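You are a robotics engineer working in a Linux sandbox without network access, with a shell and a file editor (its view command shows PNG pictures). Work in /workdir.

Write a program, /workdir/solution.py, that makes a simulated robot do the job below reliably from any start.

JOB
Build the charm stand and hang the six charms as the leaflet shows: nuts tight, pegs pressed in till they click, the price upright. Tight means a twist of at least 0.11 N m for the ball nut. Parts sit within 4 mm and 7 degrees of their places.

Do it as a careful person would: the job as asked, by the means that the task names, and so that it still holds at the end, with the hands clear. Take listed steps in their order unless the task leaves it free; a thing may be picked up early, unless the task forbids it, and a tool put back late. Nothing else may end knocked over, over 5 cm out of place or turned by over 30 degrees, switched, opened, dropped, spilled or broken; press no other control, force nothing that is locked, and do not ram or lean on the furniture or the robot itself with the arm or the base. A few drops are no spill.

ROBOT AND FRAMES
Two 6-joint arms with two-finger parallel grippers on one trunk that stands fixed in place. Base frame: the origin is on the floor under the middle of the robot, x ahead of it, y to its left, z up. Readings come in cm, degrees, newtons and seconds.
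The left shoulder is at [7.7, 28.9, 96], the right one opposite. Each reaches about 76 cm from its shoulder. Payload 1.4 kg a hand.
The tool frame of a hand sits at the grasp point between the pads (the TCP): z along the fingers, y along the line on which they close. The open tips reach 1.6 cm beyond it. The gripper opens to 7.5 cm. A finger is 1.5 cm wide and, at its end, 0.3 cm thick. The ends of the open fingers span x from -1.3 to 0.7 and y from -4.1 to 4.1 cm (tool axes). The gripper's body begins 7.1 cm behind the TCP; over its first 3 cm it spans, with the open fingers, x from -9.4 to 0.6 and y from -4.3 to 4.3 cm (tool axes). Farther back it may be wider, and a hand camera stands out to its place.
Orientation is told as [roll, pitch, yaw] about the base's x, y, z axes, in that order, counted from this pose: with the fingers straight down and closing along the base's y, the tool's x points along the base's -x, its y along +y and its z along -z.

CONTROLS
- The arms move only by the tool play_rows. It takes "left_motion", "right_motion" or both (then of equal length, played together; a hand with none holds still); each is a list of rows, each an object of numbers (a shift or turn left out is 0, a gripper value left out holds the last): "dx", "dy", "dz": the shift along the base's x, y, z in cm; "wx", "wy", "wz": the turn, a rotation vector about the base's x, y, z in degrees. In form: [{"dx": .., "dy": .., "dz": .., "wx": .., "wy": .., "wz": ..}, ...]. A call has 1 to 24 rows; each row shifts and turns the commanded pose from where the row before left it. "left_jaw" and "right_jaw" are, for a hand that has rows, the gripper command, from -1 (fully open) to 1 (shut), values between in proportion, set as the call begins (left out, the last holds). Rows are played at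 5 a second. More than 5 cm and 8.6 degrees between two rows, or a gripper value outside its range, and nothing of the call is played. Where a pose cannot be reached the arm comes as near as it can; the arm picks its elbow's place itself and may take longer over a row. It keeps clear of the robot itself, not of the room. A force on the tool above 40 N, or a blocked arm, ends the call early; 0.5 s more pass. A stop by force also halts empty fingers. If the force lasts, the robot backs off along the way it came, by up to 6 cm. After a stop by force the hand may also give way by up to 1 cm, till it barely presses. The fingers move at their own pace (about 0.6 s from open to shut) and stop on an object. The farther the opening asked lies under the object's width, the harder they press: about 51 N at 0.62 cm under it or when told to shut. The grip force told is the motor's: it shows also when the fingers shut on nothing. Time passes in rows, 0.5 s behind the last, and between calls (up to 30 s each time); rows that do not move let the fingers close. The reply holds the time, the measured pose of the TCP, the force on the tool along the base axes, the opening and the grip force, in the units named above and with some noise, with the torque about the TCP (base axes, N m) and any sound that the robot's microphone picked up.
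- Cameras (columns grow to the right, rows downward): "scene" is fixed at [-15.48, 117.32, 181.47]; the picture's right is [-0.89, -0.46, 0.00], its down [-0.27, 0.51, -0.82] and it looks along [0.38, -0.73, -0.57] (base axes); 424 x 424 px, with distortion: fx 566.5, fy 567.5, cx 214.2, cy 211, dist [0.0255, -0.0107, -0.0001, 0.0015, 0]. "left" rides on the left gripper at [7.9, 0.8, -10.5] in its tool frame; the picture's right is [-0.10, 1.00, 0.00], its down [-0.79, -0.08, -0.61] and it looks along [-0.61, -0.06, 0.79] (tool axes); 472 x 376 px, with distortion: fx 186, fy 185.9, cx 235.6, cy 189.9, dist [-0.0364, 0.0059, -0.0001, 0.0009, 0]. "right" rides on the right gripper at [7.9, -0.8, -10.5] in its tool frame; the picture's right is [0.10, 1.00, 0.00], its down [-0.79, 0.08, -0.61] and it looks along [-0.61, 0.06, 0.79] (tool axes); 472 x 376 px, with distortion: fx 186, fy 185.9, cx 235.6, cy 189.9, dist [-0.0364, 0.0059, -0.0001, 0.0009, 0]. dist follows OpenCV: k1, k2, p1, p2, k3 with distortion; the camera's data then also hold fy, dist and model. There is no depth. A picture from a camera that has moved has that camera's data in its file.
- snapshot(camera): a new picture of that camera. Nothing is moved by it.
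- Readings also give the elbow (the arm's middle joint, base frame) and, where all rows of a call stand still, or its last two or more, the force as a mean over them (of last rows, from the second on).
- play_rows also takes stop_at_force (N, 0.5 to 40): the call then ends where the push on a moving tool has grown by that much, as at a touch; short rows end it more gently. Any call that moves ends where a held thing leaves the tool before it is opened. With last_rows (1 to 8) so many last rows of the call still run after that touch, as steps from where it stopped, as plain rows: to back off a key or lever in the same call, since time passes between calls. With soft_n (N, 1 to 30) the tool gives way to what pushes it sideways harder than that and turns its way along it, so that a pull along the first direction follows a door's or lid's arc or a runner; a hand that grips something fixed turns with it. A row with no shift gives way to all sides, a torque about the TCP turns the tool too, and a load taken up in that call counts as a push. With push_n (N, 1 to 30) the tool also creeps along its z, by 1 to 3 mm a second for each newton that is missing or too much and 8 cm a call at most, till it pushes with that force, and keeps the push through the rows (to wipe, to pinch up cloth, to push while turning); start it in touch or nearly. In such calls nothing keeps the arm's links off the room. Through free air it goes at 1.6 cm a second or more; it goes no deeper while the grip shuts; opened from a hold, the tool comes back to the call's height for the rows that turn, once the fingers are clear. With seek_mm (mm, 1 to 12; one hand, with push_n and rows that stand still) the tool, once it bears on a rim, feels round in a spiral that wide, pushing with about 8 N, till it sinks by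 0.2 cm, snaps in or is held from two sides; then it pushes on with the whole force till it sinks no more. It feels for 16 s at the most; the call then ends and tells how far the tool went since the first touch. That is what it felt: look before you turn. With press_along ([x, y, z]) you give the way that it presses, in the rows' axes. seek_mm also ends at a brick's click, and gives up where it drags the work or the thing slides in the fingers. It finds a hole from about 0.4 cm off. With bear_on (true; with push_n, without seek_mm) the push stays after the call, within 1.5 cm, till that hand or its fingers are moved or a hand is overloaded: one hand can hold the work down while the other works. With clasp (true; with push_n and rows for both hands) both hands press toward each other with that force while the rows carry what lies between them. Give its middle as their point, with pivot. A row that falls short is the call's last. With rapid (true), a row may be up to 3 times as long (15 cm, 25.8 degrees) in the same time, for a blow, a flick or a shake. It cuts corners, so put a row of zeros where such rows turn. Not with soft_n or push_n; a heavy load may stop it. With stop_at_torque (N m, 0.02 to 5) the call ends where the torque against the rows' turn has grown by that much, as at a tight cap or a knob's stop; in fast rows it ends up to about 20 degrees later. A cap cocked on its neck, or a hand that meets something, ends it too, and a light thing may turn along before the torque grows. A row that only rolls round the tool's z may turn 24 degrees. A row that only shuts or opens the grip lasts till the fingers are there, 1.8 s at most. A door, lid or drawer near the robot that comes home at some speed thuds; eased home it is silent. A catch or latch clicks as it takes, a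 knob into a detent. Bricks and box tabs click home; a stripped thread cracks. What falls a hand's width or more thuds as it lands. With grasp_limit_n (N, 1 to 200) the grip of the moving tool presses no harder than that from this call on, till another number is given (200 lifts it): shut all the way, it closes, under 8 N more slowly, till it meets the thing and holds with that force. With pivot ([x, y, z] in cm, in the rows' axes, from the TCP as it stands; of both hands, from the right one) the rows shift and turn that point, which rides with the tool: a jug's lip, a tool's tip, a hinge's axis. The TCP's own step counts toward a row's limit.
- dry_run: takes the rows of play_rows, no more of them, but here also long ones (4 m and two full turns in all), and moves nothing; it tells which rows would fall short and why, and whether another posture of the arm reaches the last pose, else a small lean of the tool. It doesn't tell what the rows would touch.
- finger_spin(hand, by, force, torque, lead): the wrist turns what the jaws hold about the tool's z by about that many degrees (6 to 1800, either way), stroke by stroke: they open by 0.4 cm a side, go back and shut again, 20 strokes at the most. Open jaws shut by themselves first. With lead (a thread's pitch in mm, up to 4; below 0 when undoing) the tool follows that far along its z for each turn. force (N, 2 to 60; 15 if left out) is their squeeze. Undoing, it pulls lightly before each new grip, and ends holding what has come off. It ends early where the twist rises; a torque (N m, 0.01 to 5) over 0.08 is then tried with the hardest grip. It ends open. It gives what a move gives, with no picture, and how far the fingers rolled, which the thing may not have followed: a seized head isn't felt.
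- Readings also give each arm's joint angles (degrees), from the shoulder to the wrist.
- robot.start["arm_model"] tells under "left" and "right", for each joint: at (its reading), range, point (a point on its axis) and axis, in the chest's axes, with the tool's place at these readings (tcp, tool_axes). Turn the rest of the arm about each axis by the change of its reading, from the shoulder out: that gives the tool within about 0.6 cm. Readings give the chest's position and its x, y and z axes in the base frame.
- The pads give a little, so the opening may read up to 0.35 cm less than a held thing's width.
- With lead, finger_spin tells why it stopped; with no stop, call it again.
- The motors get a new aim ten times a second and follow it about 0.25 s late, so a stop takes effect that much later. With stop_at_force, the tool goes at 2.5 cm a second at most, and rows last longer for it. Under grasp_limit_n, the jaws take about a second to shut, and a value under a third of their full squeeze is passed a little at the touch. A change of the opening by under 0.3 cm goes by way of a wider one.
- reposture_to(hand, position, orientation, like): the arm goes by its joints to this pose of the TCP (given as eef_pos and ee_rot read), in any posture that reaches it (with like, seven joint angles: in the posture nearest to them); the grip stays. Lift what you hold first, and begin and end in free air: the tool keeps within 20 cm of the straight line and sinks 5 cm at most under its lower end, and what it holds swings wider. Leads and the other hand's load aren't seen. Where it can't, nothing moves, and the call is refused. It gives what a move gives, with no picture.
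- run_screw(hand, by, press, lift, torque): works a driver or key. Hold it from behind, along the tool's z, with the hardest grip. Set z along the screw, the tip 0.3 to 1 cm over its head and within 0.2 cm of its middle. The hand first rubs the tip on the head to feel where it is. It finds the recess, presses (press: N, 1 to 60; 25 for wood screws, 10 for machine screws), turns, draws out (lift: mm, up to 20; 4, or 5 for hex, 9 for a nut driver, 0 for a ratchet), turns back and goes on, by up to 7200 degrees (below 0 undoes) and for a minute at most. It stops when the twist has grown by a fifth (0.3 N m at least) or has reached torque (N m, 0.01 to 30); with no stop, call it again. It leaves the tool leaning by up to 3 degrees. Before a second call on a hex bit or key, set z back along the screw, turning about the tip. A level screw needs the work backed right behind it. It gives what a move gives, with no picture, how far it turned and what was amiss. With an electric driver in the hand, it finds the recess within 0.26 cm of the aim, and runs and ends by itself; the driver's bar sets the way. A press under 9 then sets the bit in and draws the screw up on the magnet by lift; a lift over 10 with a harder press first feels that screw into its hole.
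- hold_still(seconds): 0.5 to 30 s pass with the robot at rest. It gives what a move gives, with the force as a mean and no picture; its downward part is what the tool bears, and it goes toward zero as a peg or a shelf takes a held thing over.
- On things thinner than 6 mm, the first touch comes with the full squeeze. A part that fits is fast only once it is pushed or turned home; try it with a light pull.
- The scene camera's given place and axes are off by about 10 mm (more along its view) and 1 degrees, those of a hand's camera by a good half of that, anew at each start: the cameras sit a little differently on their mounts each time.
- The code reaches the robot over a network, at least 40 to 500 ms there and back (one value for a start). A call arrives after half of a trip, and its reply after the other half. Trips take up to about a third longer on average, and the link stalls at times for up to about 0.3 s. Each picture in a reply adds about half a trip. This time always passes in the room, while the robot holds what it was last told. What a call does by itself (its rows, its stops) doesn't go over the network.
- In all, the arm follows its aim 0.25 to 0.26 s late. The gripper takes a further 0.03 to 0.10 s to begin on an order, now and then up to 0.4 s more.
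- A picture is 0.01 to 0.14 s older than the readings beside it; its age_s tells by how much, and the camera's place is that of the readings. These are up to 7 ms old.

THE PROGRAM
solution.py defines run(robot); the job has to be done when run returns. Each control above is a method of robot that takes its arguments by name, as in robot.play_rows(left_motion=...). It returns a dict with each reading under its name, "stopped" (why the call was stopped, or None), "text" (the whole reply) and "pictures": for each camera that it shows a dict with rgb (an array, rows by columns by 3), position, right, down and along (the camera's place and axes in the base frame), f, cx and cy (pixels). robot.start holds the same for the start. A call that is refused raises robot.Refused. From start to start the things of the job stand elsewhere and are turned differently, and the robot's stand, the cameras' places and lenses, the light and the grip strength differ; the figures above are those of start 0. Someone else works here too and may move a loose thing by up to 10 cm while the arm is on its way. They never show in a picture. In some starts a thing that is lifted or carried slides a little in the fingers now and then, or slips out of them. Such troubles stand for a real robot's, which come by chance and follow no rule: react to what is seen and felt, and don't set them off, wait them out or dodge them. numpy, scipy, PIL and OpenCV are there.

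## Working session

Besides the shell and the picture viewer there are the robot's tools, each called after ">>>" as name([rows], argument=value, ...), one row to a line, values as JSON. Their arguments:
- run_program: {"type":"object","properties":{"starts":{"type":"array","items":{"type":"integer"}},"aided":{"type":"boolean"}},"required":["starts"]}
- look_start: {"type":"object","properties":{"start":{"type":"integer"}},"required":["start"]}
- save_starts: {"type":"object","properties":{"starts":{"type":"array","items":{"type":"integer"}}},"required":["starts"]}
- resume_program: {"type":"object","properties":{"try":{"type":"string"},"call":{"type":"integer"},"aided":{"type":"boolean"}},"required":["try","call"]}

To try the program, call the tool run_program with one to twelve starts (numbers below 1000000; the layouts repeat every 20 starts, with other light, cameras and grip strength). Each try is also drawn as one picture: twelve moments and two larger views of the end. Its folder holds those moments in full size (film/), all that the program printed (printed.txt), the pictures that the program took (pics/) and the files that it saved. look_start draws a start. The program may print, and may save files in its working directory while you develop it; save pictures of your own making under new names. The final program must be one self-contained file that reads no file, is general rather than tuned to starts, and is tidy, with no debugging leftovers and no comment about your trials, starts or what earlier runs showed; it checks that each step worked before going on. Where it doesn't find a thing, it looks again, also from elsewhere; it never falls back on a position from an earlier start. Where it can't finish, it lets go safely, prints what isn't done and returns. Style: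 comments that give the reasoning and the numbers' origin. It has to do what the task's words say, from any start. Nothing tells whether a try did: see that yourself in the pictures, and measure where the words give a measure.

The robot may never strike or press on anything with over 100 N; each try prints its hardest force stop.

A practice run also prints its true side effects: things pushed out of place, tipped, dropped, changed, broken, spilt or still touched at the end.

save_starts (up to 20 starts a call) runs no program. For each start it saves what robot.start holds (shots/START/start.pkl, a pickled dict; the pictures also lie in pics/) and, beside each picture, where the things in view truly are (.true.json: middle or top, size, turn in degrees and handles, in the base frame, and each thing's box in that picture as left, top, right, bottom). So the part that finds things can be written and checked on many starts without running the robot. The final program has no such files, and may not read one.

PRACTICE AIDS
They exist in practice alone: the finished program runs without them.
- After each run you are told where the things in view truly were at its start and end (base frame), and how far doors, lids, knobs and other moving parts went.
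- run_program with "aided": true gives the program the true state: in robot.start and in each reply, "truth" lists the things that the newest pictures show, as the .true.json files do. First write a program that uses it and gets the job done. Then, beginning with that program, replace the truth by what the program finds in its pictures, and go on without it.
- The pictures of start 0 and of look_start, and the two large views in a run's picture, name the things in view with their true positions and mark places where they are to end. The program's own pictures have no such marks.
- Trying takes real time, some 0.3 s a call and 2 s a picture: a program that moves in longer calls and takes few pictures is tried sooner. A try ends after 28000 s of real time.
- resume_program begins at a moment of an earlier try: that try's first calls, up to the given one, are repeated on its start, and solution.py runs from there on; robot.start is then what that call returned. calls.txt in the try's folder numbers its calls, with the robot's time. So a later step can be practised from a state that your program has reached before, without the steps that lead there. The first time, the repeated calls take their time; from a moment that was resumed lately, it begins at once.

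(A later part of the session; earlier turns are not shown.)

```bash
cd /workdir; cat src/45_finding.py src/50_arms.py
```

```text
# ---------------------------------------------------------------- finding things

LOOSE = ("plinth", "kit rack", "peg rack", "rail", "charm rack", "nut 0", "nut 1")
IN_RACK = np.array([0.03, 0.03, 0.02, 0.4, 0.4, 0.7])


def table_grid(step, x=(14, 80), y=(-72, 48)):
    return np.stack(np.meshgrid(np.arange(*x, step), np.arange(*y, step), [TABLE]), -1).reshape(-1, 3)


class Kit(Scene):
    """The scene, with ways to find the kit in it and to keep up with it."""

    def __init__(self, mounts):
        super().__init__(mounts)
        self.slot_colours = np.zeros((6, 6))

    def clearance(self, points, but=(), things=None):
        """About how far points are from the nearest known thing."""
        least = np.full(len(points), np.inf)
        for thing in things or self.things.values():
            if not any(thing.under(other) for other in but):
                local = apply(inv(thing.pose), points)
                for planes, *_ in thing.shape.solids:
                    least = np.minimum(least, (local @ planes[:, :3].T + planes[:, 3]).max(1))
        return least

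    def colour_at(self, pic, points, material):
        return pic.lookup(apply(inv(self.eyes[pic.hand].pose), points)[None], material)[0]

    def charm_colours(self, pic, rack):
        """How much of each charm's colour shows over each slot of the rack at that pose."""
        spots = np.array([[(x - 0.2, y + dy, z) for dy in (-0.8, -0.4, 0, 0.4, 0.8) for z in (2.2, 2.6, 3.0)]
                          for x, y in CHARM_SLOTS]).reshape(-1, 3)
        return np.array([self.colour_at(pic, apply(rack, spots), M[name]).reshape(6, -1).mean(1) for name in CHARMS])

    def sort_charms(self, pic):
        rack = self["charm rack"]
        self.slot_colours += self.charm_colours(pic, rack.pose)
        for name, slot in zip(CHARMS, linear_sum_assignment(-self.slot_colours)[1]):
            place = pose([*CHARM_SLOTS[slot], RING_HEIGHT[name]])
            if name not in self.things or gap(self[name].local, place)[0] > 2:
                self.put(name, rack, place, IN_RACK * [4, 3, 2, 3, 5, 3])

    def darkness(self, pic, thing, T):
        """How much darker the thing's openings are than the wood round them, were it at T."""
        S = thing.shape.sharp[thing.shape.sharp[:, 14] > 0]
        Q = apply(inv(self.eyes[pic.hand].pose) @ T, np.stack([S[:, :3] - 0.3 * S[:, 9:12], S[:, :3] + 0.5 * S[:, 9:12]]))
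        uv = pic.project(Q)
        light = sample(pic.tint, uv)[..., 2]
        return float((np.clip(light[1] - light[0], -0.4, 0.4) * pic.within(Q, uv).all(0) * S[:, 12]).sum())

    def discover(self, pic, name):
        """Looks all over the table for a thing that isn't known yet."""
        nut = name.startswith("nut")
        thing = Frame(name, self.shapes["nut" if nut else name])
        held = [Frame(part, self.shapes[kind_of(part)], thing, pose(p)) for part, p in RACKS.get(name, {}).items()]
        places = table_grid(0.6 if nut else 1.0)
        material = int(thing.shape.sharp[0, 13])
        coloured = np.max([self.colour_at(pic, places + [dx, 0, 1.5], material) for dx in (0, 3 * (name in RACKS))], 0)
        places = places[coloured > 0.25]
        places = places[self.clearance(places + Z) > 1.0]
        if not len(places):
            return False
        # The kit faces the robot, more or less; only the plinth is alike enough to lie either way round.
        T, rating = self.search(pic, [thing] + held, places, [0] if nut else np.arange(-75, 76, 6))
        log("   search", name, round(rating, 2), T is not None and T[:2, 3])  #D
        if rating < (0.6 if nut else 0.4):
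            return False
        if name == "kit rack":
            board = apply(T, [(7.5, y, z) for y in np.arange(-5, 6) for z in (3.2, 6.2)])
            if self.colour_at(pic, board, M["teal"]).mean() < 0.4:
                return False
        if name == "rail":
            # The table's edge has the same colour, but no table in front of it.
            side = np.sign(apply(inv(T), self.eyes[pic.hand].pose[:3, 3])[0])
            if self.colour_at(pic, apply(T, [(2.2 * side, y, 0) for y in range(-14, 15)]), M["white"]).mean() < 0.4:
                return False
        if name == "charm rack" and (self.charm_colours(pic, T).max(1) > 0.1).sum() < 3:
            return False
        thing = self.put(name, None, flat(*T[:2, 3], heading(T)), ON_TABLE * [3, 3, 0, 0, 0, 0 if nut else 2])
        for part in held:
            self.put(part.name, thing, part.local, IN_RACK * ([6, 1, 1, 0, 1, 1] if name == "peg rack" else 1))
        return True


# ---------------------------------------------------------------- moving the arms
# The joints are springs with friction. So all rows are worked out as joint angles: each
# joint is told to go past its aim by as much as it will trail, and a force is asked for by
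# winding up each joint by its share.

STIFFNESS = np.array([80.0, 80, 80, 10, 10, 10])  # N m per radian, from the sag under known loads
JERK = np.array([0.07, 0.15, 0.22, 0.3, 0.25, 0.18])  # the scatter of where they stop, as they stick and slip
# A motor runs ahead of its joint by a share of its windup. The first joint, which carries no
# weight, also gives at first and stays behind within its gears' play. (By the same calibration.)
FLEX = np.array([0.04, 0.06, 0.035, 0.05, 0.06, 0.08])
GIVE, PLAY = np.array([0.2, 0, 0, 0, 0, 0]), np.array([0.09, 0, 0, 0, 0, 0])
OPEN = 7.5


class Failed(Exception):
    """A step can't go on as it was planned."""


class NoWay(Failed):
    """A move wasn't begun."""


def trailing(hand, q):
    """How far the joints stay behind their command; friction grows with the weight that they carry."""
    elbow, wrist, cross = np.linalg.norm((chain(hand, q)[1][2:5] - arm_base(hand))[:, :2], axis=1) - 2
    return np.array([0.5, 0.38 + 0.012 * elbow + 0.021 * wrist, 1.0, 0.65 + 0.054 * abs(cross - wrist), 0.7, 0.65])


def windup(links, force, at):
    """The joint angles that make the tool press with a force (N) at a point."""
    _, points, axes = links
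    return np.degrees(np.cross(axes, at - points) @ force / 100 / STIFFNESS)


def surest_step(J, error, q):
    """The joints' step that undoes the error best, given that each joint that moves at all adds its scatter."""
    best = np.inf, None
    jerk = JERK / [1, 1, max(math.sin(math.radians(q[2] - BEND)), 0.3), 1, 1, 1]  # a nearly straight elbow is erratic
    for moving in itertools.product((0, 1), repeat=6):
        A = J * moving
        step = np.linalg.solve(A.T @ A + 1e-3 * np.eye(6), -A.T @ error)
        best = min(best, (norm(error + A @ step) ** 2 + norm(A * jerk) ** 2, step), key=lambda pair: pair[0])
    return best[1]


def tool_reading(reply, hand):
    R = Rotation.from_euler("xyz", reply[hand + "_ee_rot"], degrees=True).as_matrix()
    return pose(reply[hand + "_eef_pos"], R @ DOWN)


def camera_reading(picture):
    axes = np.column_stack([picture["right"], picture["down"], picture["along"]])
    return pose(picture["position"], Rotation.from_matrix(axes).as_matrix())


class Arms(Kit):
    """The robot, with the estimate kept up to date by every reply."""

    def __init__(self, robot):
        start = robot.start
        self.mounts = {hand: inv(tool_reading(start, hand)) @ camera_reading(start["pictures"][hand]) for hand in HANDS}
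        super().__init__(self.mounts)
        self.robot = robot
        self.motors, self.q, self.width, self.command = {}, {}, {}, {}
        self.opening = dict.fromkeys(HANDS, OPEN)
        self.lag = {hand: np.zeros((2, 6)) for hand in HANDS}  # what trailing() misses, going down and going up
        self.sounds = ""
        self.pictures = {}
        self.take(start)
        for hand in HANDS:
            self.resync(hand)

    def note(self, hand, T):
        self.motors[hand] = posture(hand, T)
        wound = self.command.setdefault(hand, self.motors[hand]) - self.motors[hand]
        gears = self.motors[hand] - FLEX * np.clip(wound, -15, 15) - GIVE * np.clip(wound, -0.8, 0.8)
        self.q[hand] = np.clip(self.q.get(hand, gears), gears - PLAY, gears + PLAY)
        self.read(hand, self.q[hand], self.width[hand])

    def take(self, reply):
        for hand in HANDS:
            self.width[hand] = reply[hand + "_gripper_width"]
            self.note(hand, tool_reading(reply, hand))
        self.sounds += "".join(line for line in reply["text"].splitlines() if line.startswith("heard"))

    def resync(self, hand):
        """Rows are steps from a command that isn't told, so this sets it to where the arm is."""
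        self.command[hand] = self.motors[hand]
        T = chain(hand, self.motors[hand])[0]
        angles = Rotation.from_matrix(T[:3, :3] @ DOWN).as_euler("xyz", degrees=True)
        try:
            self.take(self.robot.reposture_to(hand=hand, position=T[:3, 3].tolist(), orientation=angles.tolist()))
        except self.robot.Refused:
            pass

    def play(self, commands, still=2, openings=None, insist=False, **options):
        """Plays a list of commanded postures for each hand, one to a row, and then rows that stand still.

        Returns whether stop_at_torque ended it."""
        rows = {hand: [] for hand in commands}
        for hand, path in commands.items():
            for q in path:
                A, B = chain(hand, self.command[hand])[0], chain(hand, q)[0]
                step = np.concatenate([B[:3, 3] - A[:3, 3], rotvec(B[:3, :3] @ A[:3, :3].T)])
                parts = int(max(norm(step[:3]) / 4.9, norm(step[3:]) / 8.5)) + 1  # the most that a row may take
                rows[hand] += [dict(zip(("dx", "dy", "dz", "wx", "wy", "wz"), (step / parts).tolist()))] * parts
                self.command[hand] = q
        count = max(map(len, rows.values())) + still
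        for hand in rows:
            rows[hand] += [{"dx": 0.0}] * (count - len(rows[hand]))
        for hand, opening in (openings or {}).items():
            self.opening[hand] = opening
            options[hand + "_jaw"] = float(np.clip(1 - 2 * opening / OPEN, -1, 1))
        for first in range(0, count, 24):
            reply = self.robot.play_rows(**{hand + "_motion": rows[hand][first:first + 24] for hand in rows}, **options)
            self.take(reply)
            stopped = reply["stopped"] or ""
            short = max(map(float, re.findall(r"short by ([0-9.]+) cm", reply["text"])), default=None)
            if stopped or short is not None:
                for hand in HANDS if stopped else rows:  # a stop resets the commands of both
                    self.resync(hand)
                if "torque grew" in stopped:
                    return True
                # Friction at full stretch, or a push that was asked for, also counts as a block.
                harmless = not stopped or "blocked" in stopped or insist and "its limit" in stopped
                if not (harmless and (insist or count < 5) or not stopped and short < 1 and first + 24 >= count):
                    raise Failed(stopped or "the arm falls short")
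        return False

    def jaws(self, hand, opening, **options):
        self.play({hand: []}, 2, {hand: min(opening, OPEN)}, **options)

    def ease(self, *hands):
        """Takes the windup out of the joints, so that nothing jumps when the fingers let go."""
        self.play({hand: [self.q[hand] + self.lag[hand].mean(0)] for hand in hands}, 0)

    def push(self, forces, postures=None, rows=4, still=2):
        """Presses with each hand's (force, point), from the postures or else from where the arms stand."""
        commands = {}
        for hand, (force, at) in forces.items():
            q = (postures or self.q)[hand]
            extra = windup(self.joints[hand].links(q), force, at)
            extra += np.clip(extra, -1, 1) * trailing(hand, q) + self.lag[hand].mean(0)
            commands[hand] = [self.command[hand] + (q + extra - self.command[hand]) * (i + 1) / rows for i in range(rows)]
        self.play(commands, still, insist=True)

    def aim_at(self, hand, T):
        """The readings at which the tool is truly at T, or at each of many poses."""
        return self.joints[hand].readings(T @ inv(self.tools[hand].local))

    def bearing(self, hand, q):
        """The windup that carries the hand's load."""
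        total = np.zeros(6)
        for thing in self.things.values():
            if thing.under(self.tools[hand]):
                links = self.joints[hand].links(q)
                middle = apply(links[0] @ inv(self.tools[hand].pose) @ thing.pose, thing.shape.solids[0][1])
                total += windup(links, WEIGHT.get(kind_of(thing.name), 0) * Z, middle)
        return total

    def lead(self, hand, way, pace):
        """Commands that take the arm through the postures of way, at up to pace cm a row."""
        way = np.array([self.q[hand], *way])
        lengths = []
        for a, b in zip(way, way[1:]):
            moves = np.array([jacobian(hand, q) @ (b - a) for q in (a, (a + b) / 2, b)])
            lengths.append(max(np.linalg.norm(moves[:, :3], axis=1).max(), np.linalg.norm(moves[:, 3:], axis=1).max() / 1.6))
        along = np.concatenate([[0], np.cumsum(lengths)])
        # The rows grow and shrink by 1 cm at a time, or the soft wrist would swing.
        for n in itertools.count(1):
            strides = np.minimum(np.minimum(np.arange(n), np.arange(n)[::-1]) + min(pace, 1.4) / 2, pace)
            if strides.sum() >= along[-1] - 0.3:
                break
        stops = np.cumsum(strides) * along[-1] / strides.sum()
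        path = np.column_stack([np.interp(stops, along, column) for column in way.T])
        commands, turn, side = [], way[0].copy(), np.zeros(6)
        for q in path:
            moving = np.abs(q - turn) > 0.12
            side[moving], turn[moving] = np.sign(q - turn)[moving], q[moving]
            lag = np.select([side < 0, side > 0], self.lag[hand], self.lag[hand].mean(0))
            commands.append(q + side * trailing(hand, q) + lag + self.bearing(hand, q))
        return commands, side

    def learn(self, hand, aim, side, rate):
        """Takes note of what the joints missed their aim by. Near full stretch that says nothing."""
        if self.q[hand][2] > JOINT_MIN[2] + 15:
            miss = np.clip(aim - self.q[hand], -0.6, 0.6) * np.array([side < 0, side > 0])
            self.lag[hand] = np.clip(self.lag[hand] + rate * miss, -0.45, 0.45)

    def glide(self, ways, pace=3.8, free=True, still=2, **options):
        """Moves each hand along its list of postures. In free air, what it then misses by is learnt."""
        before = dict(self.q)
        leads = {hand: self.lead(hand, way, pace) for hand, way in ways.items()}
        self.play({hand: commands for hand, (commands, _) in leads.items()}, still, **options)
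        for hand, (_, side) in leads.items():
            trace(self, hand, ways[hand][-1], len(leads[hand][0]))  #D
            if free and still:
                self.learn(hand, ways[hand][-1], side * (np.abs(self.q[hand] - before[hand]) > 1), 0.12)

    def inch(self, hand, step, brace=0.0):
        """Turns some joints by a little. The others rest midway in their friction, or that share of it to one side."""
        q, side = self.q[hand], np.sign(step)
        lag = np.select([side < 0, side > 0], self.lag[hand], self.lag[hand].mean(0))
        edge = q + lag + self.bearing(hand, q) + np.where(side, side, brace) * trailing(hand, q)
        self.play({hand: [edge + side * np.maximum(side * (self.command[hand] - edge), 0) + step]}, 1)
        trace(self, hand, q + step, 0)  #D
        if not np.any(brace):
            self.learn(hand, q + step, side, 0.3)

    def straight(self, hand, poses, within=1.0):
        """Postures along the straight lines through the poses, or within that of them at the end of the arm's reach."""
        way, A, q = [], self.tools[hand].pose, self.q[hand]
        for B in poses:
            distance, angle = gap(A, B)
            n = max(1, math.ceil(distance / 2), math.ceil(angle / 6))
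            for T in [between(A, B, (i + 1) / n) for i in range(n)]:
                way.append(np.clip(self.aim_at(hand, T), np.minimum(JOINT_MIN - 1, q), np.maximum(JOINT_MAX + 1, q)))
                if gap(self.joints[hand].links(way[-1])[0], T)[0] > within:
                    raise NoWay("out of reach")
            A = B
        return way

    def move(self, hand, *poses, pace=1.2, within=1.0, **options):
        self.glide({hand: self.straight(hand, poses, within)}, pace, **options)

    def withdraw(self, hand, shift, pace=1.2):
        """Shifts a hand as nearly by that much as it can."""
        self.move(hand, shifted(self.tools[hand].pose, shift), pace=pace, within=np.inf, insist=True)

    def wiggle(self, hand, by=0.8):
        """Swings the arm slowly to either side by so many degrees, which rubs a part that bears on a rim along it."""
        slack = trailing(hand, self.q[hand])[0]
        swings = [*np.multiply((0.5, 0.75, 1, 1, -0.3, -0.55, -0.8, -1, -1), slack + by), slack, slack, 0]
        self.play({hand: [self.command[hand] + swing * np.eye(6)[0] for swing in swings]}, 1, insist=True)

    def picture(self, hand):
        """A picture from where the last reply left the hand. The place told with it has a bias of its own, so it isn't used."""
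        pic = self.pictures[hand] = Picture(self.robot.snapshot(camera=hand)["pictures"][hand], hand)
        self.balance(pic)
        return pic
```

```bash
cd /workdir; cat src/55_routes.py src/60_grips.py
```

```text
# ---------------------------------------------------------------- keeping clear


PARKED = {"left": ((28, 35, 104), -25, 28), "right": ((28, -35, 104), 25, 28)}  # TCP, heading and lean
WALL = -51.0  # the nearest that the wall may be


class Obstacles:
    """Bodies, as (shape, pose) pairs, that stand still while others move among them."""

    def __init__(self, bodies):
        self.points = np.vstack([apply(T, shape.skin) for shape, T in bodies])
        planes = [solid[0] @ inv(T) for shape, T in bodies for solid in shape.solids]
        self.firsts = np.cumsum([0] + [len(p) for p in planes[:-1]])
        self.planes = np.vstack(planes)

    def room(self, bodies, enough=1.0):
        """The least distance to other bodies, up to enough."""
        corners = np.vstack([apply(T, shape.corners) for shape, T in bodies])
        outside = self.planes[:, :3] @ corners.T + self.planes[:, 3:]
        least = min(enough, np.maximum.reduceat(outside, self.firsts).min())
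        if least <= 0:
            return least
        points = self.points[((self.points > corners.min(0) - least) & (self.points < corners.max(0) + least)).all(1)]
        for shape, T in bodies if len(points) else ():
            local = apply(inv(T), points)
            for planes, middle, radius, _ in shape.solids:
                near = local[np.einsum("ij,ij->i", local - middle, local - middle) < (radius + least) ** 2]
                if len(near):
                    least = min(least, (planes[:, :3] @ near.T + planes[:, 3:]).max(0).min())
        return least


def bare_box(lo, hi):
    """A solid so large that only its faces matter."""
    return Shape().solid(cuboid(lo, hi), spacing=500)


class Routes(Arms):
    """Moves that keep clear of the things, of the room and of the other arm."""

    def __init__(self, robot):
        super().__init__(robot)
        self.forearm = Shape().solid(cuboid((-3, -3.2, -3.5), (FORE, 3.2, 5)), spacing=2.5)
        self.wrist = Shape().solid(cuboid((-3.3, -3.3, -10), (9, 3.3, 3.3)), spacing=2.0)
        self.busy = set()  # the empty hands that have to stay where they are
        self.exits = {}    # for a hand that is close in among things, the shift that gets it out
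        # The platform that the arms stand on and the mast on it, as dry_run tells them.
        self.fixed = [(bare_box((-40, -50, 0), (17, 50, 88)), np.eye(4)), (bare_box((-20, -8, 0), (-3, 8, 200)), np.eye(4))]
        self.furnish(np.eye(4), WALL)

    def furnish(self, room, wall):
        """Enters the table, and the wall at its right end, in the room's frame. A fingertip may brush the table."""
        self.fixed[2:] = [(bare_box((20, -150, 0), (150, 150, TABLE - 0.15)), room),
                          (bare_box((-50, -150, 0), (150, wall, 200)), room)]

    def gripper(self, hand, T, width):
        fingers = [(finger.shape, T @ pose(s * width / 2 * Y)) for s, finger in zip((1, -1), self.fingers[hand])]
        return [(self.tools[hand].shape, T)] + fingers

    def arm(self, hand, q, width):
        """The bodies from the forearm to the fingers at the readings q."""
        T, points, axes = self.joints[hand].links(q)
        along, up = unit(points[3] - points[2]), unit(points[3] - points[4])
        return [(self.forearm, pose(points[2], np.column_stack([along, axes[2], np.cross(along, axes[2])]))),
                (self.wrist, pose(points[3], np.column_stack([np.cross(axes[2], up), axes[2], up]))),
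                *self.gripper(hand, T @ self.tools[hand].local, width)]

    def load(self, hand):
        return [thing for thing in self.things.values() if thing.under(self.tools[hand])]

    def obstacles(self, hands, but=()):
        """Everything but these hands, what they carry and the things but."""
        moving = [self.tools[hand] for hand in hands] + list(but)
        bodies = [(thing.shape, thing.pose) for thing in self.things.values() if not any(map(thing.under, moving))]
        for hand in set(HANDS) - set(hands):
            bodies += self.arm(hand, self.q[hand], self.width[hand])
        return Obstacles(self.fixed + bodies)

    def route(self, hand, goal, width):
        """A free way to a posture. The arm strays from the start, so it should get clear of things quickly."""
        obstacles = self.obstacles([hand])
        other = Obstacles(self.arm(OTHER[hand], self.q[OTHER[hand]], self.width[OTHER[hand]]))
        load = [(thing.shape, inv(self.tools[hand].pose) @ thing.pose) for thing in self.load(hand)]

        def room(q, enough):
            """The room to the things and to the other arm."""
            bodies = self.arm(hand, q, width)
            carried = [(shape, bodies[2][1] @ T) for shape, T in load]
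            return np.array([obstacles.room(bodies + carried, enough), other.room(bodies, enough + 1.5)])

        out, back = [self.q[hand]], [goal]
        for steepness, scatter, steps in ((0.25, 0, 0), (0.15, 20, 0), (0.15, 20, 4), (0.1, 30, 4), (0.05, 30, 0)):
            # Where no straight way leads out of a tight place, small steps that gain the most room do.
            for end, _ in itertools.product((out, back), range(steps)):
                near = end[-1] + self.random.normal(size=(30, 6)) * [0.7, 0.7, 1.2, 2, 2, 2.5]
                near = near[leeway(near) > min(leeway(end[-1]), 2)]
                end.append(max([end[-1], *near], key=lambda q: (room(q, 4.0) - [0, 1.5]).min()))
            way = self.shortest(hand, out[-1], back[-1], room, steepness, scatter)
            if way:
                log("  lenient route", steepness, steps) if scatter else None  #D
                return out[1:] + way + back[-2::-1]
        raise NoWay("no free way")

    def shortest(self, hand, start, goal, room, steepness, scatter):
        """The shortest way over places above and behind the two ends and scattered round them, or None."""
        def length(a, b):
            """About how far the fastest part of the hand goes."""
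            move = jacobian(hand, (a + b) / 2) @ (b - a)
            return norm(move[:3]) + 0.25 * norm(move[3:]) + 0.1 * norm(b - a) + 1e-3

        def free(a, b):
            # The arm strays by up to a cm on the way, and the robot holds back a row that comes
            # near its other arm. Next to the ends, less room than that calls for has to do.
            total, done = length(a, b), 0.0
            first, last = room(a, 2.0), room(b, 2.0)
            least = np.min([first, last, first / 2, last / 2], 0) - 0.05
            while done < total:
                needed = np.minimum(first + steepness * done, last + steepness * (total - done)) - 0.3
                spare = (room(a + (b - a) * done / total, 6.0) - np.clip(needed, least, [2.0, 3.2])).min()
                if spare < 0:
                    return False
                done += max(spare, 1.0)
            return True

        nodes = [start, goal]
        if free(*nodes):
            return [goal]
        for q in nodes[:2] + [(nodes[0] + goal) / 2]:
            T = self.joints[hand].links(q)[0]
            home = unit((arm_base(hand) - T[:3, 3]) * [1, 1, 0])
            backs = 0 * Z, -4 * T[:3, 2], -10 * T[:3, 2], 9 * home, 18 * home
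            nodes += [self.aim_at(hand, shifted(T, back + up * Z)) for back in backs for up in (0, 4, 9, 17)][1:]
            nodes += [q + step for step in self.random.normal(size=(scatter, 6)) * [8, 8, 12, 15, 12, 20] - [0, 8, 0, 0, 0, 0]]
        nodes += list(self.random.uniform([-10, -20, 70, 0, 60, -90], [40, 30, 120, 70, 120, 90], (12, 6)))
        least = np.min([[1.0, 2.0], room(nodes[0], 2.0), room(goal, 2.0)], 0)
        nodes = nodes[:2] + [q for q in nodes[2:] if leeway(q) > 0 and (room(q, 2.0) > least).all()]
        costs = np.zeros((len(nodes), len(nodes)))
        for i, j in itertools.combinations(range(len(nodes)), 2):
            costs[i, j] = costs[j, i] = length(nodes[i], nodes[j]) + 3
        checked = set()
        for _ in range(250):
            towards = dijkstra(costs, indices=1, return_predecessors=True)[1]
            if towards[0] < 0:
                break
            way = [0]
            while way[-1] != 1:
                way.append(towards[way[-1]])
            for i, j in zip(way, way[1:]):
                if (i, j) not in checked and not free(nodes[i], nodes[j]):
                    costs[i, j] = costs[j, i] = 0
                    break
                checked.add((i, j))
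            else:
                return [nodes[i] for i in way[1:]]
        return None

    def park(self, hand):
        if gap(self.tools[hand].pose, tool(*PARKED[hand]))[0] > 4:
            self.glide({hand: self.route(hand, self.aim_at(hand, tool(*PARKED[hand])), self.width[hand])})

    def travel(self, hand, T, opening=None):
        """Takes a hand to T through free air; an empty hand that is in the way makes room."""
        goal, other = self.aim_at(hand, T), OTHER[hand]
        if leeway(goal) < 0:
            raise NoWay("out of reach")
        if not self.load(other) and other not in self.busy:
            idle = Obstacles(self.arm(other, self.q[other], OPEN))
            if any(idle.room(self.arm(hand, goal + share * (self.q[hand] - goal), OPEN), 5) < 5 for share in np.arange(0, 0.9, 0.2)):
                self.park(other)
        # The fingers open on the way only if they have room for it from the start.
        opening = opening and min(opening, OPEN)
        early = opening and (opening < self.width[hand] or self.obstacles([hand]).room(self.arm(hand, self.q[hand], opening), 2) > 1.5)
        way = self.route(hand, goal, max(self.width[hand], opening if early else 0))
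        self.exits.pop(hand, None)
        self.glide({hand: way}, openings={hand: opening} if early else None)
        if gap(self.tools[hand].pose, T)[0] > 1.5:
            self.resync(hand)
            self.glide({hand: [goal]}, 1.2)
        if opening and not early:
            self.jaws(hand, opening)
# ---------------------------------------------------------------- choosing grips
# The stand is near the end of the arms' reach, so a grip that lifts a part often can't fit
# it. All grips are tried at both ends, and where none does for both, the part changes hands.

Grip = namedtuple("Grip", "pose width cost taken", defaults=[False])  # the tool's pose in the part's frame
Hold = namedtuple("Hold", "cost hand grip turn approach")             # a grip on the part, turned in itself
GAP = 2.0    # the fingers come and go this much wider than the part
APPROACH = 4.0
LIFT = 3.5 * Z  # frees every part from its rack
CHANGE = 2.0    # what a change of hands costs, against the strain of a hold


def grips_at(point, axis, width, cost=0.0, depths=(0.0,)):
    """All grips that close along an axis, with the point that far beyond the middle of the pads."""
    for y, z, depth in itertools.product((axis, -axis), circle(axis, 72 if 0 < abs(axis[2]) < 0.5 else 36)[0], depths):
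        R = np.column_stack([np.cross(y, z), y, z])
        yield Grip(pose(point - R @ [-0.35 + 0.45 * depth, 0, depth], R), width, cost + 0.5 * depth)


def spins(axis, count):
    return np.array([pose(R=rot(axis * 360 * i / count)) for i in range(count)])


# Where each kind of part may be held: point, closing axis, width, cost and depths. From the front the
# header is held by its upper rear and lower front edge, so that the lower finger slopes up over the pegs.
GRIP_PLACES = {
    "post": [((0, 0, z), Y, 1.8, cost, (0.0, 0.7, 1.2)) for z, cost in ((4, 0), (5.5, 0), (6.6, 0.1), (7.5, 0.2), (11.9, 0.6))],
    "rail": [((0, y, 1.6), X, 1.8, abs(y) / 8, (0.6,)) for y in (0, 3.5, -3.5)]
    + [((0, y, 1.2), Z, RAIL_HEIGHT, abs(y) / 4) for y in (0, 2, -2)],
    "nut": [((0, 0, 1.3), Y, 2.6, 0, (1.1,)), ((0, 0, 1.55), rot(15 * X) @ Y, 2.6, 2, (1.1,))],
    "price": [((0, 0, 3.6), Y, 6.0, 0.5, (0.3,)), ((0, 0, 3.8), X, 0.5, 0, (0.6,))]
    + [((0, y, 3.4), X, 0.5, 0.5, (0.6,)) for y in (2, -2)],
    "header": [((0, y, 3.3), X, 1.0, abs(y) / 5, (0.4,)) for y in (0, 4.6, -4.6)]
    + [((0, y, HEADER_HEIGHT / 2), rot(20 * Y) @ Z, 4.57, abs(y) / 5, (0.7,)) for y in (0, 1.5, -1.5)],
    "peg": [((-4.3, 0, 0), Y, 1.4, 0, (1.15,))],
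    "charm": [((0, 0, 0), rot(tilt * X) @ Y, 2 * RING, abs(tilt) / 12, (0.6,)) for tilt in (0, 24, -24)]
    + [((0, 0, -3.5), X, 0.8, 1, (0.6,))],
}
# The turns that leave a part looking the same.
SYMMETRY = {"post": spins(Z, 4), "rail": spins(Z, 1), "nut": spins(Z, 24), "price": spins(Z, 1),
            "header": spins(Z, 1), "peg": spins(X, 24), "charm": spins(Z, 2)}


def strain(spare):
    """The cost of a posture that is that near to the end of a joint's range."""
    return np.maximum(1 - spare / 25, 0) ** 2 * 3


def cheapest(starts, ends):
    """The best pair of holds with the same hand and grip, or None."""
    pairs = [(a, b) for a in starts for b in ends if a.hand == b.hand and a.grip is b.grip]
    return min(pairs, key=lambda pair: pair[0].cost + pair[1].cost, default=None)


def grips_of(holds):
    return list({id(hold.grip): hold.grip for hold in holds}.values())


class Grips(Routes):
    """Finds the grips that reach, and the chain of them from where a part is to where it goes."""

    def __init__(self, robot):
        super().__init__(robot)
        self.known_grips = {}
        self.whim = 0.0                # after a failure, chance has this much say in the choice of a hold
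        self.spots = np.zeros((0, 3))  # places on the table that are known to be free

    def grips(self, name):
        """The grips in which nothing but the pads touches the part."""
        shape = self[name].shape
        if shape not in self.known_grips:
            part = Obstacles([(shape, np.eye(4))])
            self.known_grips[shape] = [
                grip for place in GRIP_PLACES[kind_of(name)] for grip in grips_at(*place)
                if part.room(self.gripper("left", grip.pose, grip.width + 0.5)) > 0.12
                and part.room(self.gripper("left", grip.pose, 0)[:1]) > 0.7]
        return self.known_grips[shape]

    def holds(self, name, place, out, grips=None, hands=HANDS, dislike=None, slack=GAP):
        """The ways to hold a part at a place and all along the shift out, the cheapest first.

        There has to be room for the fingers to open by slack. A grip that is yet to be taken needs more to spare."""
        grips = grips or self.grips(name)
        turns = SYMMETRY[kind_of(name)]
        others = self.obstacles(HANDS, [self[name]])
        part = Obstacles([(self[name].shape, place)])
        poses = (place @ turns)[None] @ np.array([grip.pose for grip in grips])[:, None]
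        corners = np.vstack([apply(T, shape.corners) for shape, T in self.gripper("left", np.eye(4), 3)])
        above = (poses[..., 2, :3] @ corners.T).min(-1) + poses[..., 2, 3] > TABLE
        found = []
        for hand in hands:
            q = self.aim_at(hand, poses)
            spare = np.minimum(leeway(q), leeway(self.aim_at(hand, pose(out) @ poses)))
            costs = strain(spare) + strain((q[..., 2] - JOINT_MIN[2]) / 2) + (dislike(hand, poses) if dislike else 0)
            for grip, row, cost, fine in zip(grips, poses, costs, spare * above):
                fine = fine > (2 if grip.taken else 7)
                for i in np.flatnonzero(fine)[np.argsort(cost[fine])[:10]]:
                    room, approach = self.way_in(hand, row[i], grip, slack, out, others, part)
                    if approach is not None:
                        total = cost[i] + grip.cost + 4 * (1 - room) ** 2 + self.whim * self.random.random()
                        found.append(Hold(total, hand, grip, turns[i], approach))
                        break
        return sorted(found, key=lambda hold: hold.cost)

    def starts(self, name):
        return self.holds(name, self[name].pose, LIFT)

    def way_in(self, hand, T, grip, slack, out, others, part):
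        """The room that the open hand has at T, and the best shift by which to come and go, if there is one."""
        opening, least = min(grip.width + slack, OPEN), -0.05 if grip.taken else 0.2
        room = others.room(self.arm(hand, self.aim_at(hand, T), opening))
        if room > least:
            shut = [others.room(self.gripper(hand, shifted(T, shift), grip.width)) for shift in (out, 0)]
            room = min(room, shut[0], shut[1] + 0.1)
        if room > least:
            for approach in (-T[:3, 2], unit(unit(out) - T[:3, 2]), unit(out)):
                approach = APPROACH * unit(approach - (approach @ T[:3, 1]) * T[:3, 1])
                steps = [self.gripper(hand, shifted(T, share * approach), opening) for share in (0.4, 1)]
                if norm(approach) > 1 and leeway(self.aim_at(hand, shifted(T, approach))) > 15 * least and all(
                        others.room(step) > room - 0.1 and part.room(step) > least * slack for step in steps):
                    return room, approach
        return 0, None

    def meeting(self, name, giver, given, taken, margin):
        """Where in the air the other hand can take the part over with the grip taken, or None."""
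        taker = OTHER[giver]

        part = Obstacles([(self[name].shape, np.eye(4))])
        for hand, still, other in ((giver, given, taken), (taker, taken, given)):
            holding = Obstacles(self.gripper(hand, still.pose, still.width))
            if holding.room(self.gripper(OTHER[hand], other.pose, other.width)) < margin:
                return None
            for back in (0, 1.5, APPROACH):
                step = self.gripper(OTHER[hand], other.pose @ pose(-back * Z), min(other.width + GAP, OPEN))
                if holding.room(step) < margin or part.room(step) < margin / 2:
                    return None
        places = np.tile(np.eye(4), (2500, 1, 1))
        places[:, :3, :3] = Rotation.random(len(places), random_state=self.random).as_matrix()
        places[:, :3, 3] = self.random.uniform([34, -12, 86], [52, 12, 108], (len(places), 3))
        places = places @ pose(-given.pose[:3, 3])
        postures = [self.aim_at(hand, places @ grip.pose @ pose(-back * Z))
                    for back in (0, APPROACH) for hand, grip in ((giver, given), (taker, taken))]
        spare = np.min([leeway(q) for q in postures], 0)
        others = self.obstacles(HANDS, [self[name]])
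        for i in np.argsort(-spare)[:min((spare > 8).sum(), 12)]:
            arms = self.arm(giver, postures[0][i], given.width), self.arm(taker, postures[1][i], OPEN)
            if others.room([*arms[0], *arms[1], (self[name].shape, places[i])], 3) > 2.5 and all(
                    Obstacles(a[:2]).room(b, 3) > 2.5 for a, b in (arms, arms[::-1])):
                return places[i]
        return None

    def passes(self, name, starts, ends, dearest=np.inf, margin=0.8):
        """The cheapest start, and a grip and place at which the other hand takes over for one of the ends."""
        pairs = [(a, b) for a in starts for b in ends if a.hand != b.hand and a.cost + b.cost < dearest]
        turns = SYMMETRY[kind_of(name)]
        for start, end in sorted(pairs, key=lambda pair: pair[0].cost + pair[1].cost)[:3000]:
            for turn in turns[::math.ceil(len(turns) / 4)]:
                taken = end.grip._replace(pose=turn @ end.grip.pose)
                place = self.meeting(name, start.hand, start.grip, taken, margin)
                if place is not None:
                    return start, taken, place
        return None

    def resting_places(self, name):
        """Where a nut or a peg can be left for a moment: on what, and its pose there."""
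        if kind_of(name) == "nut":
            return [(None, pose(spot)) for spot in self.spots[self.clearance(self.spots + Z, [self[name]]) > 4]]
        rack = self["peg rack"]
        taken = [peg.local[1, 3] for peg in self.family(rack)[1:]]
        return [(rack, pose(p)) for p in RACKS["peg rack"].values() if all(abs(p[1] - y) > 1 for y in taken)]

    def relay(self, name, starts, ends):
        """A start, and a hold and a place at which it can be set down and taken up again for one of the ends."""
        best = np.inf, None
        for base, local in self.resting_places(name):
            place = base.pose @ local if base else local
            pairs = [cheapest(holds, self.holds(name, place, LIFT, grips_of(holds))) if holds else None for holds in (starts, ends)]
            if all(pairs):
                cost = sum(hold.cost for pair in pairs for hold in pair)
                best = min(best, (cost, (*pairs[0], (base, local))), key=lambda pair: pair[0])
        return best[1]

    def chain_of(self, name, starts, ends):
        """The hold to begin with, and the first change of grip after it with its place, if one is needed."""
        direct = cheapest(starts, ends)
        if kind_of(name) in ("nut", "peg"):  # they are too small for four fingers
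            found = None if direct else self.relay(name, starts, ends)
        else:
            found = self.passes(name, starts, ends, direct[0].cost + direct[1].cost - CHANGE if direct else np.inf)
        if found or direct:
            return found or (direct[0], None, None)
        found = starts and starts[0].grip.taken and self.passes(name, starts, ends, margin=0.45)
        # There and back again, by way of any grip from which an end can be taken.
        for i, hand in itertools.product(self.random.permutation(len(self.grips(name)))[:150], HANDS):
            if found:
                return found
            middle = [Hold(0, hand, self.grips(name)[i], None, None)]
            found = self.passes(name, middle, [end for end in ends if end.hand != hand][:5]) and self.passes(name, starts[:5], middle)
        found = found or self.passes(name, starts, ends, margin=0.3)
        if not found:
            raise Failed("no way to hold it")
        return found
```

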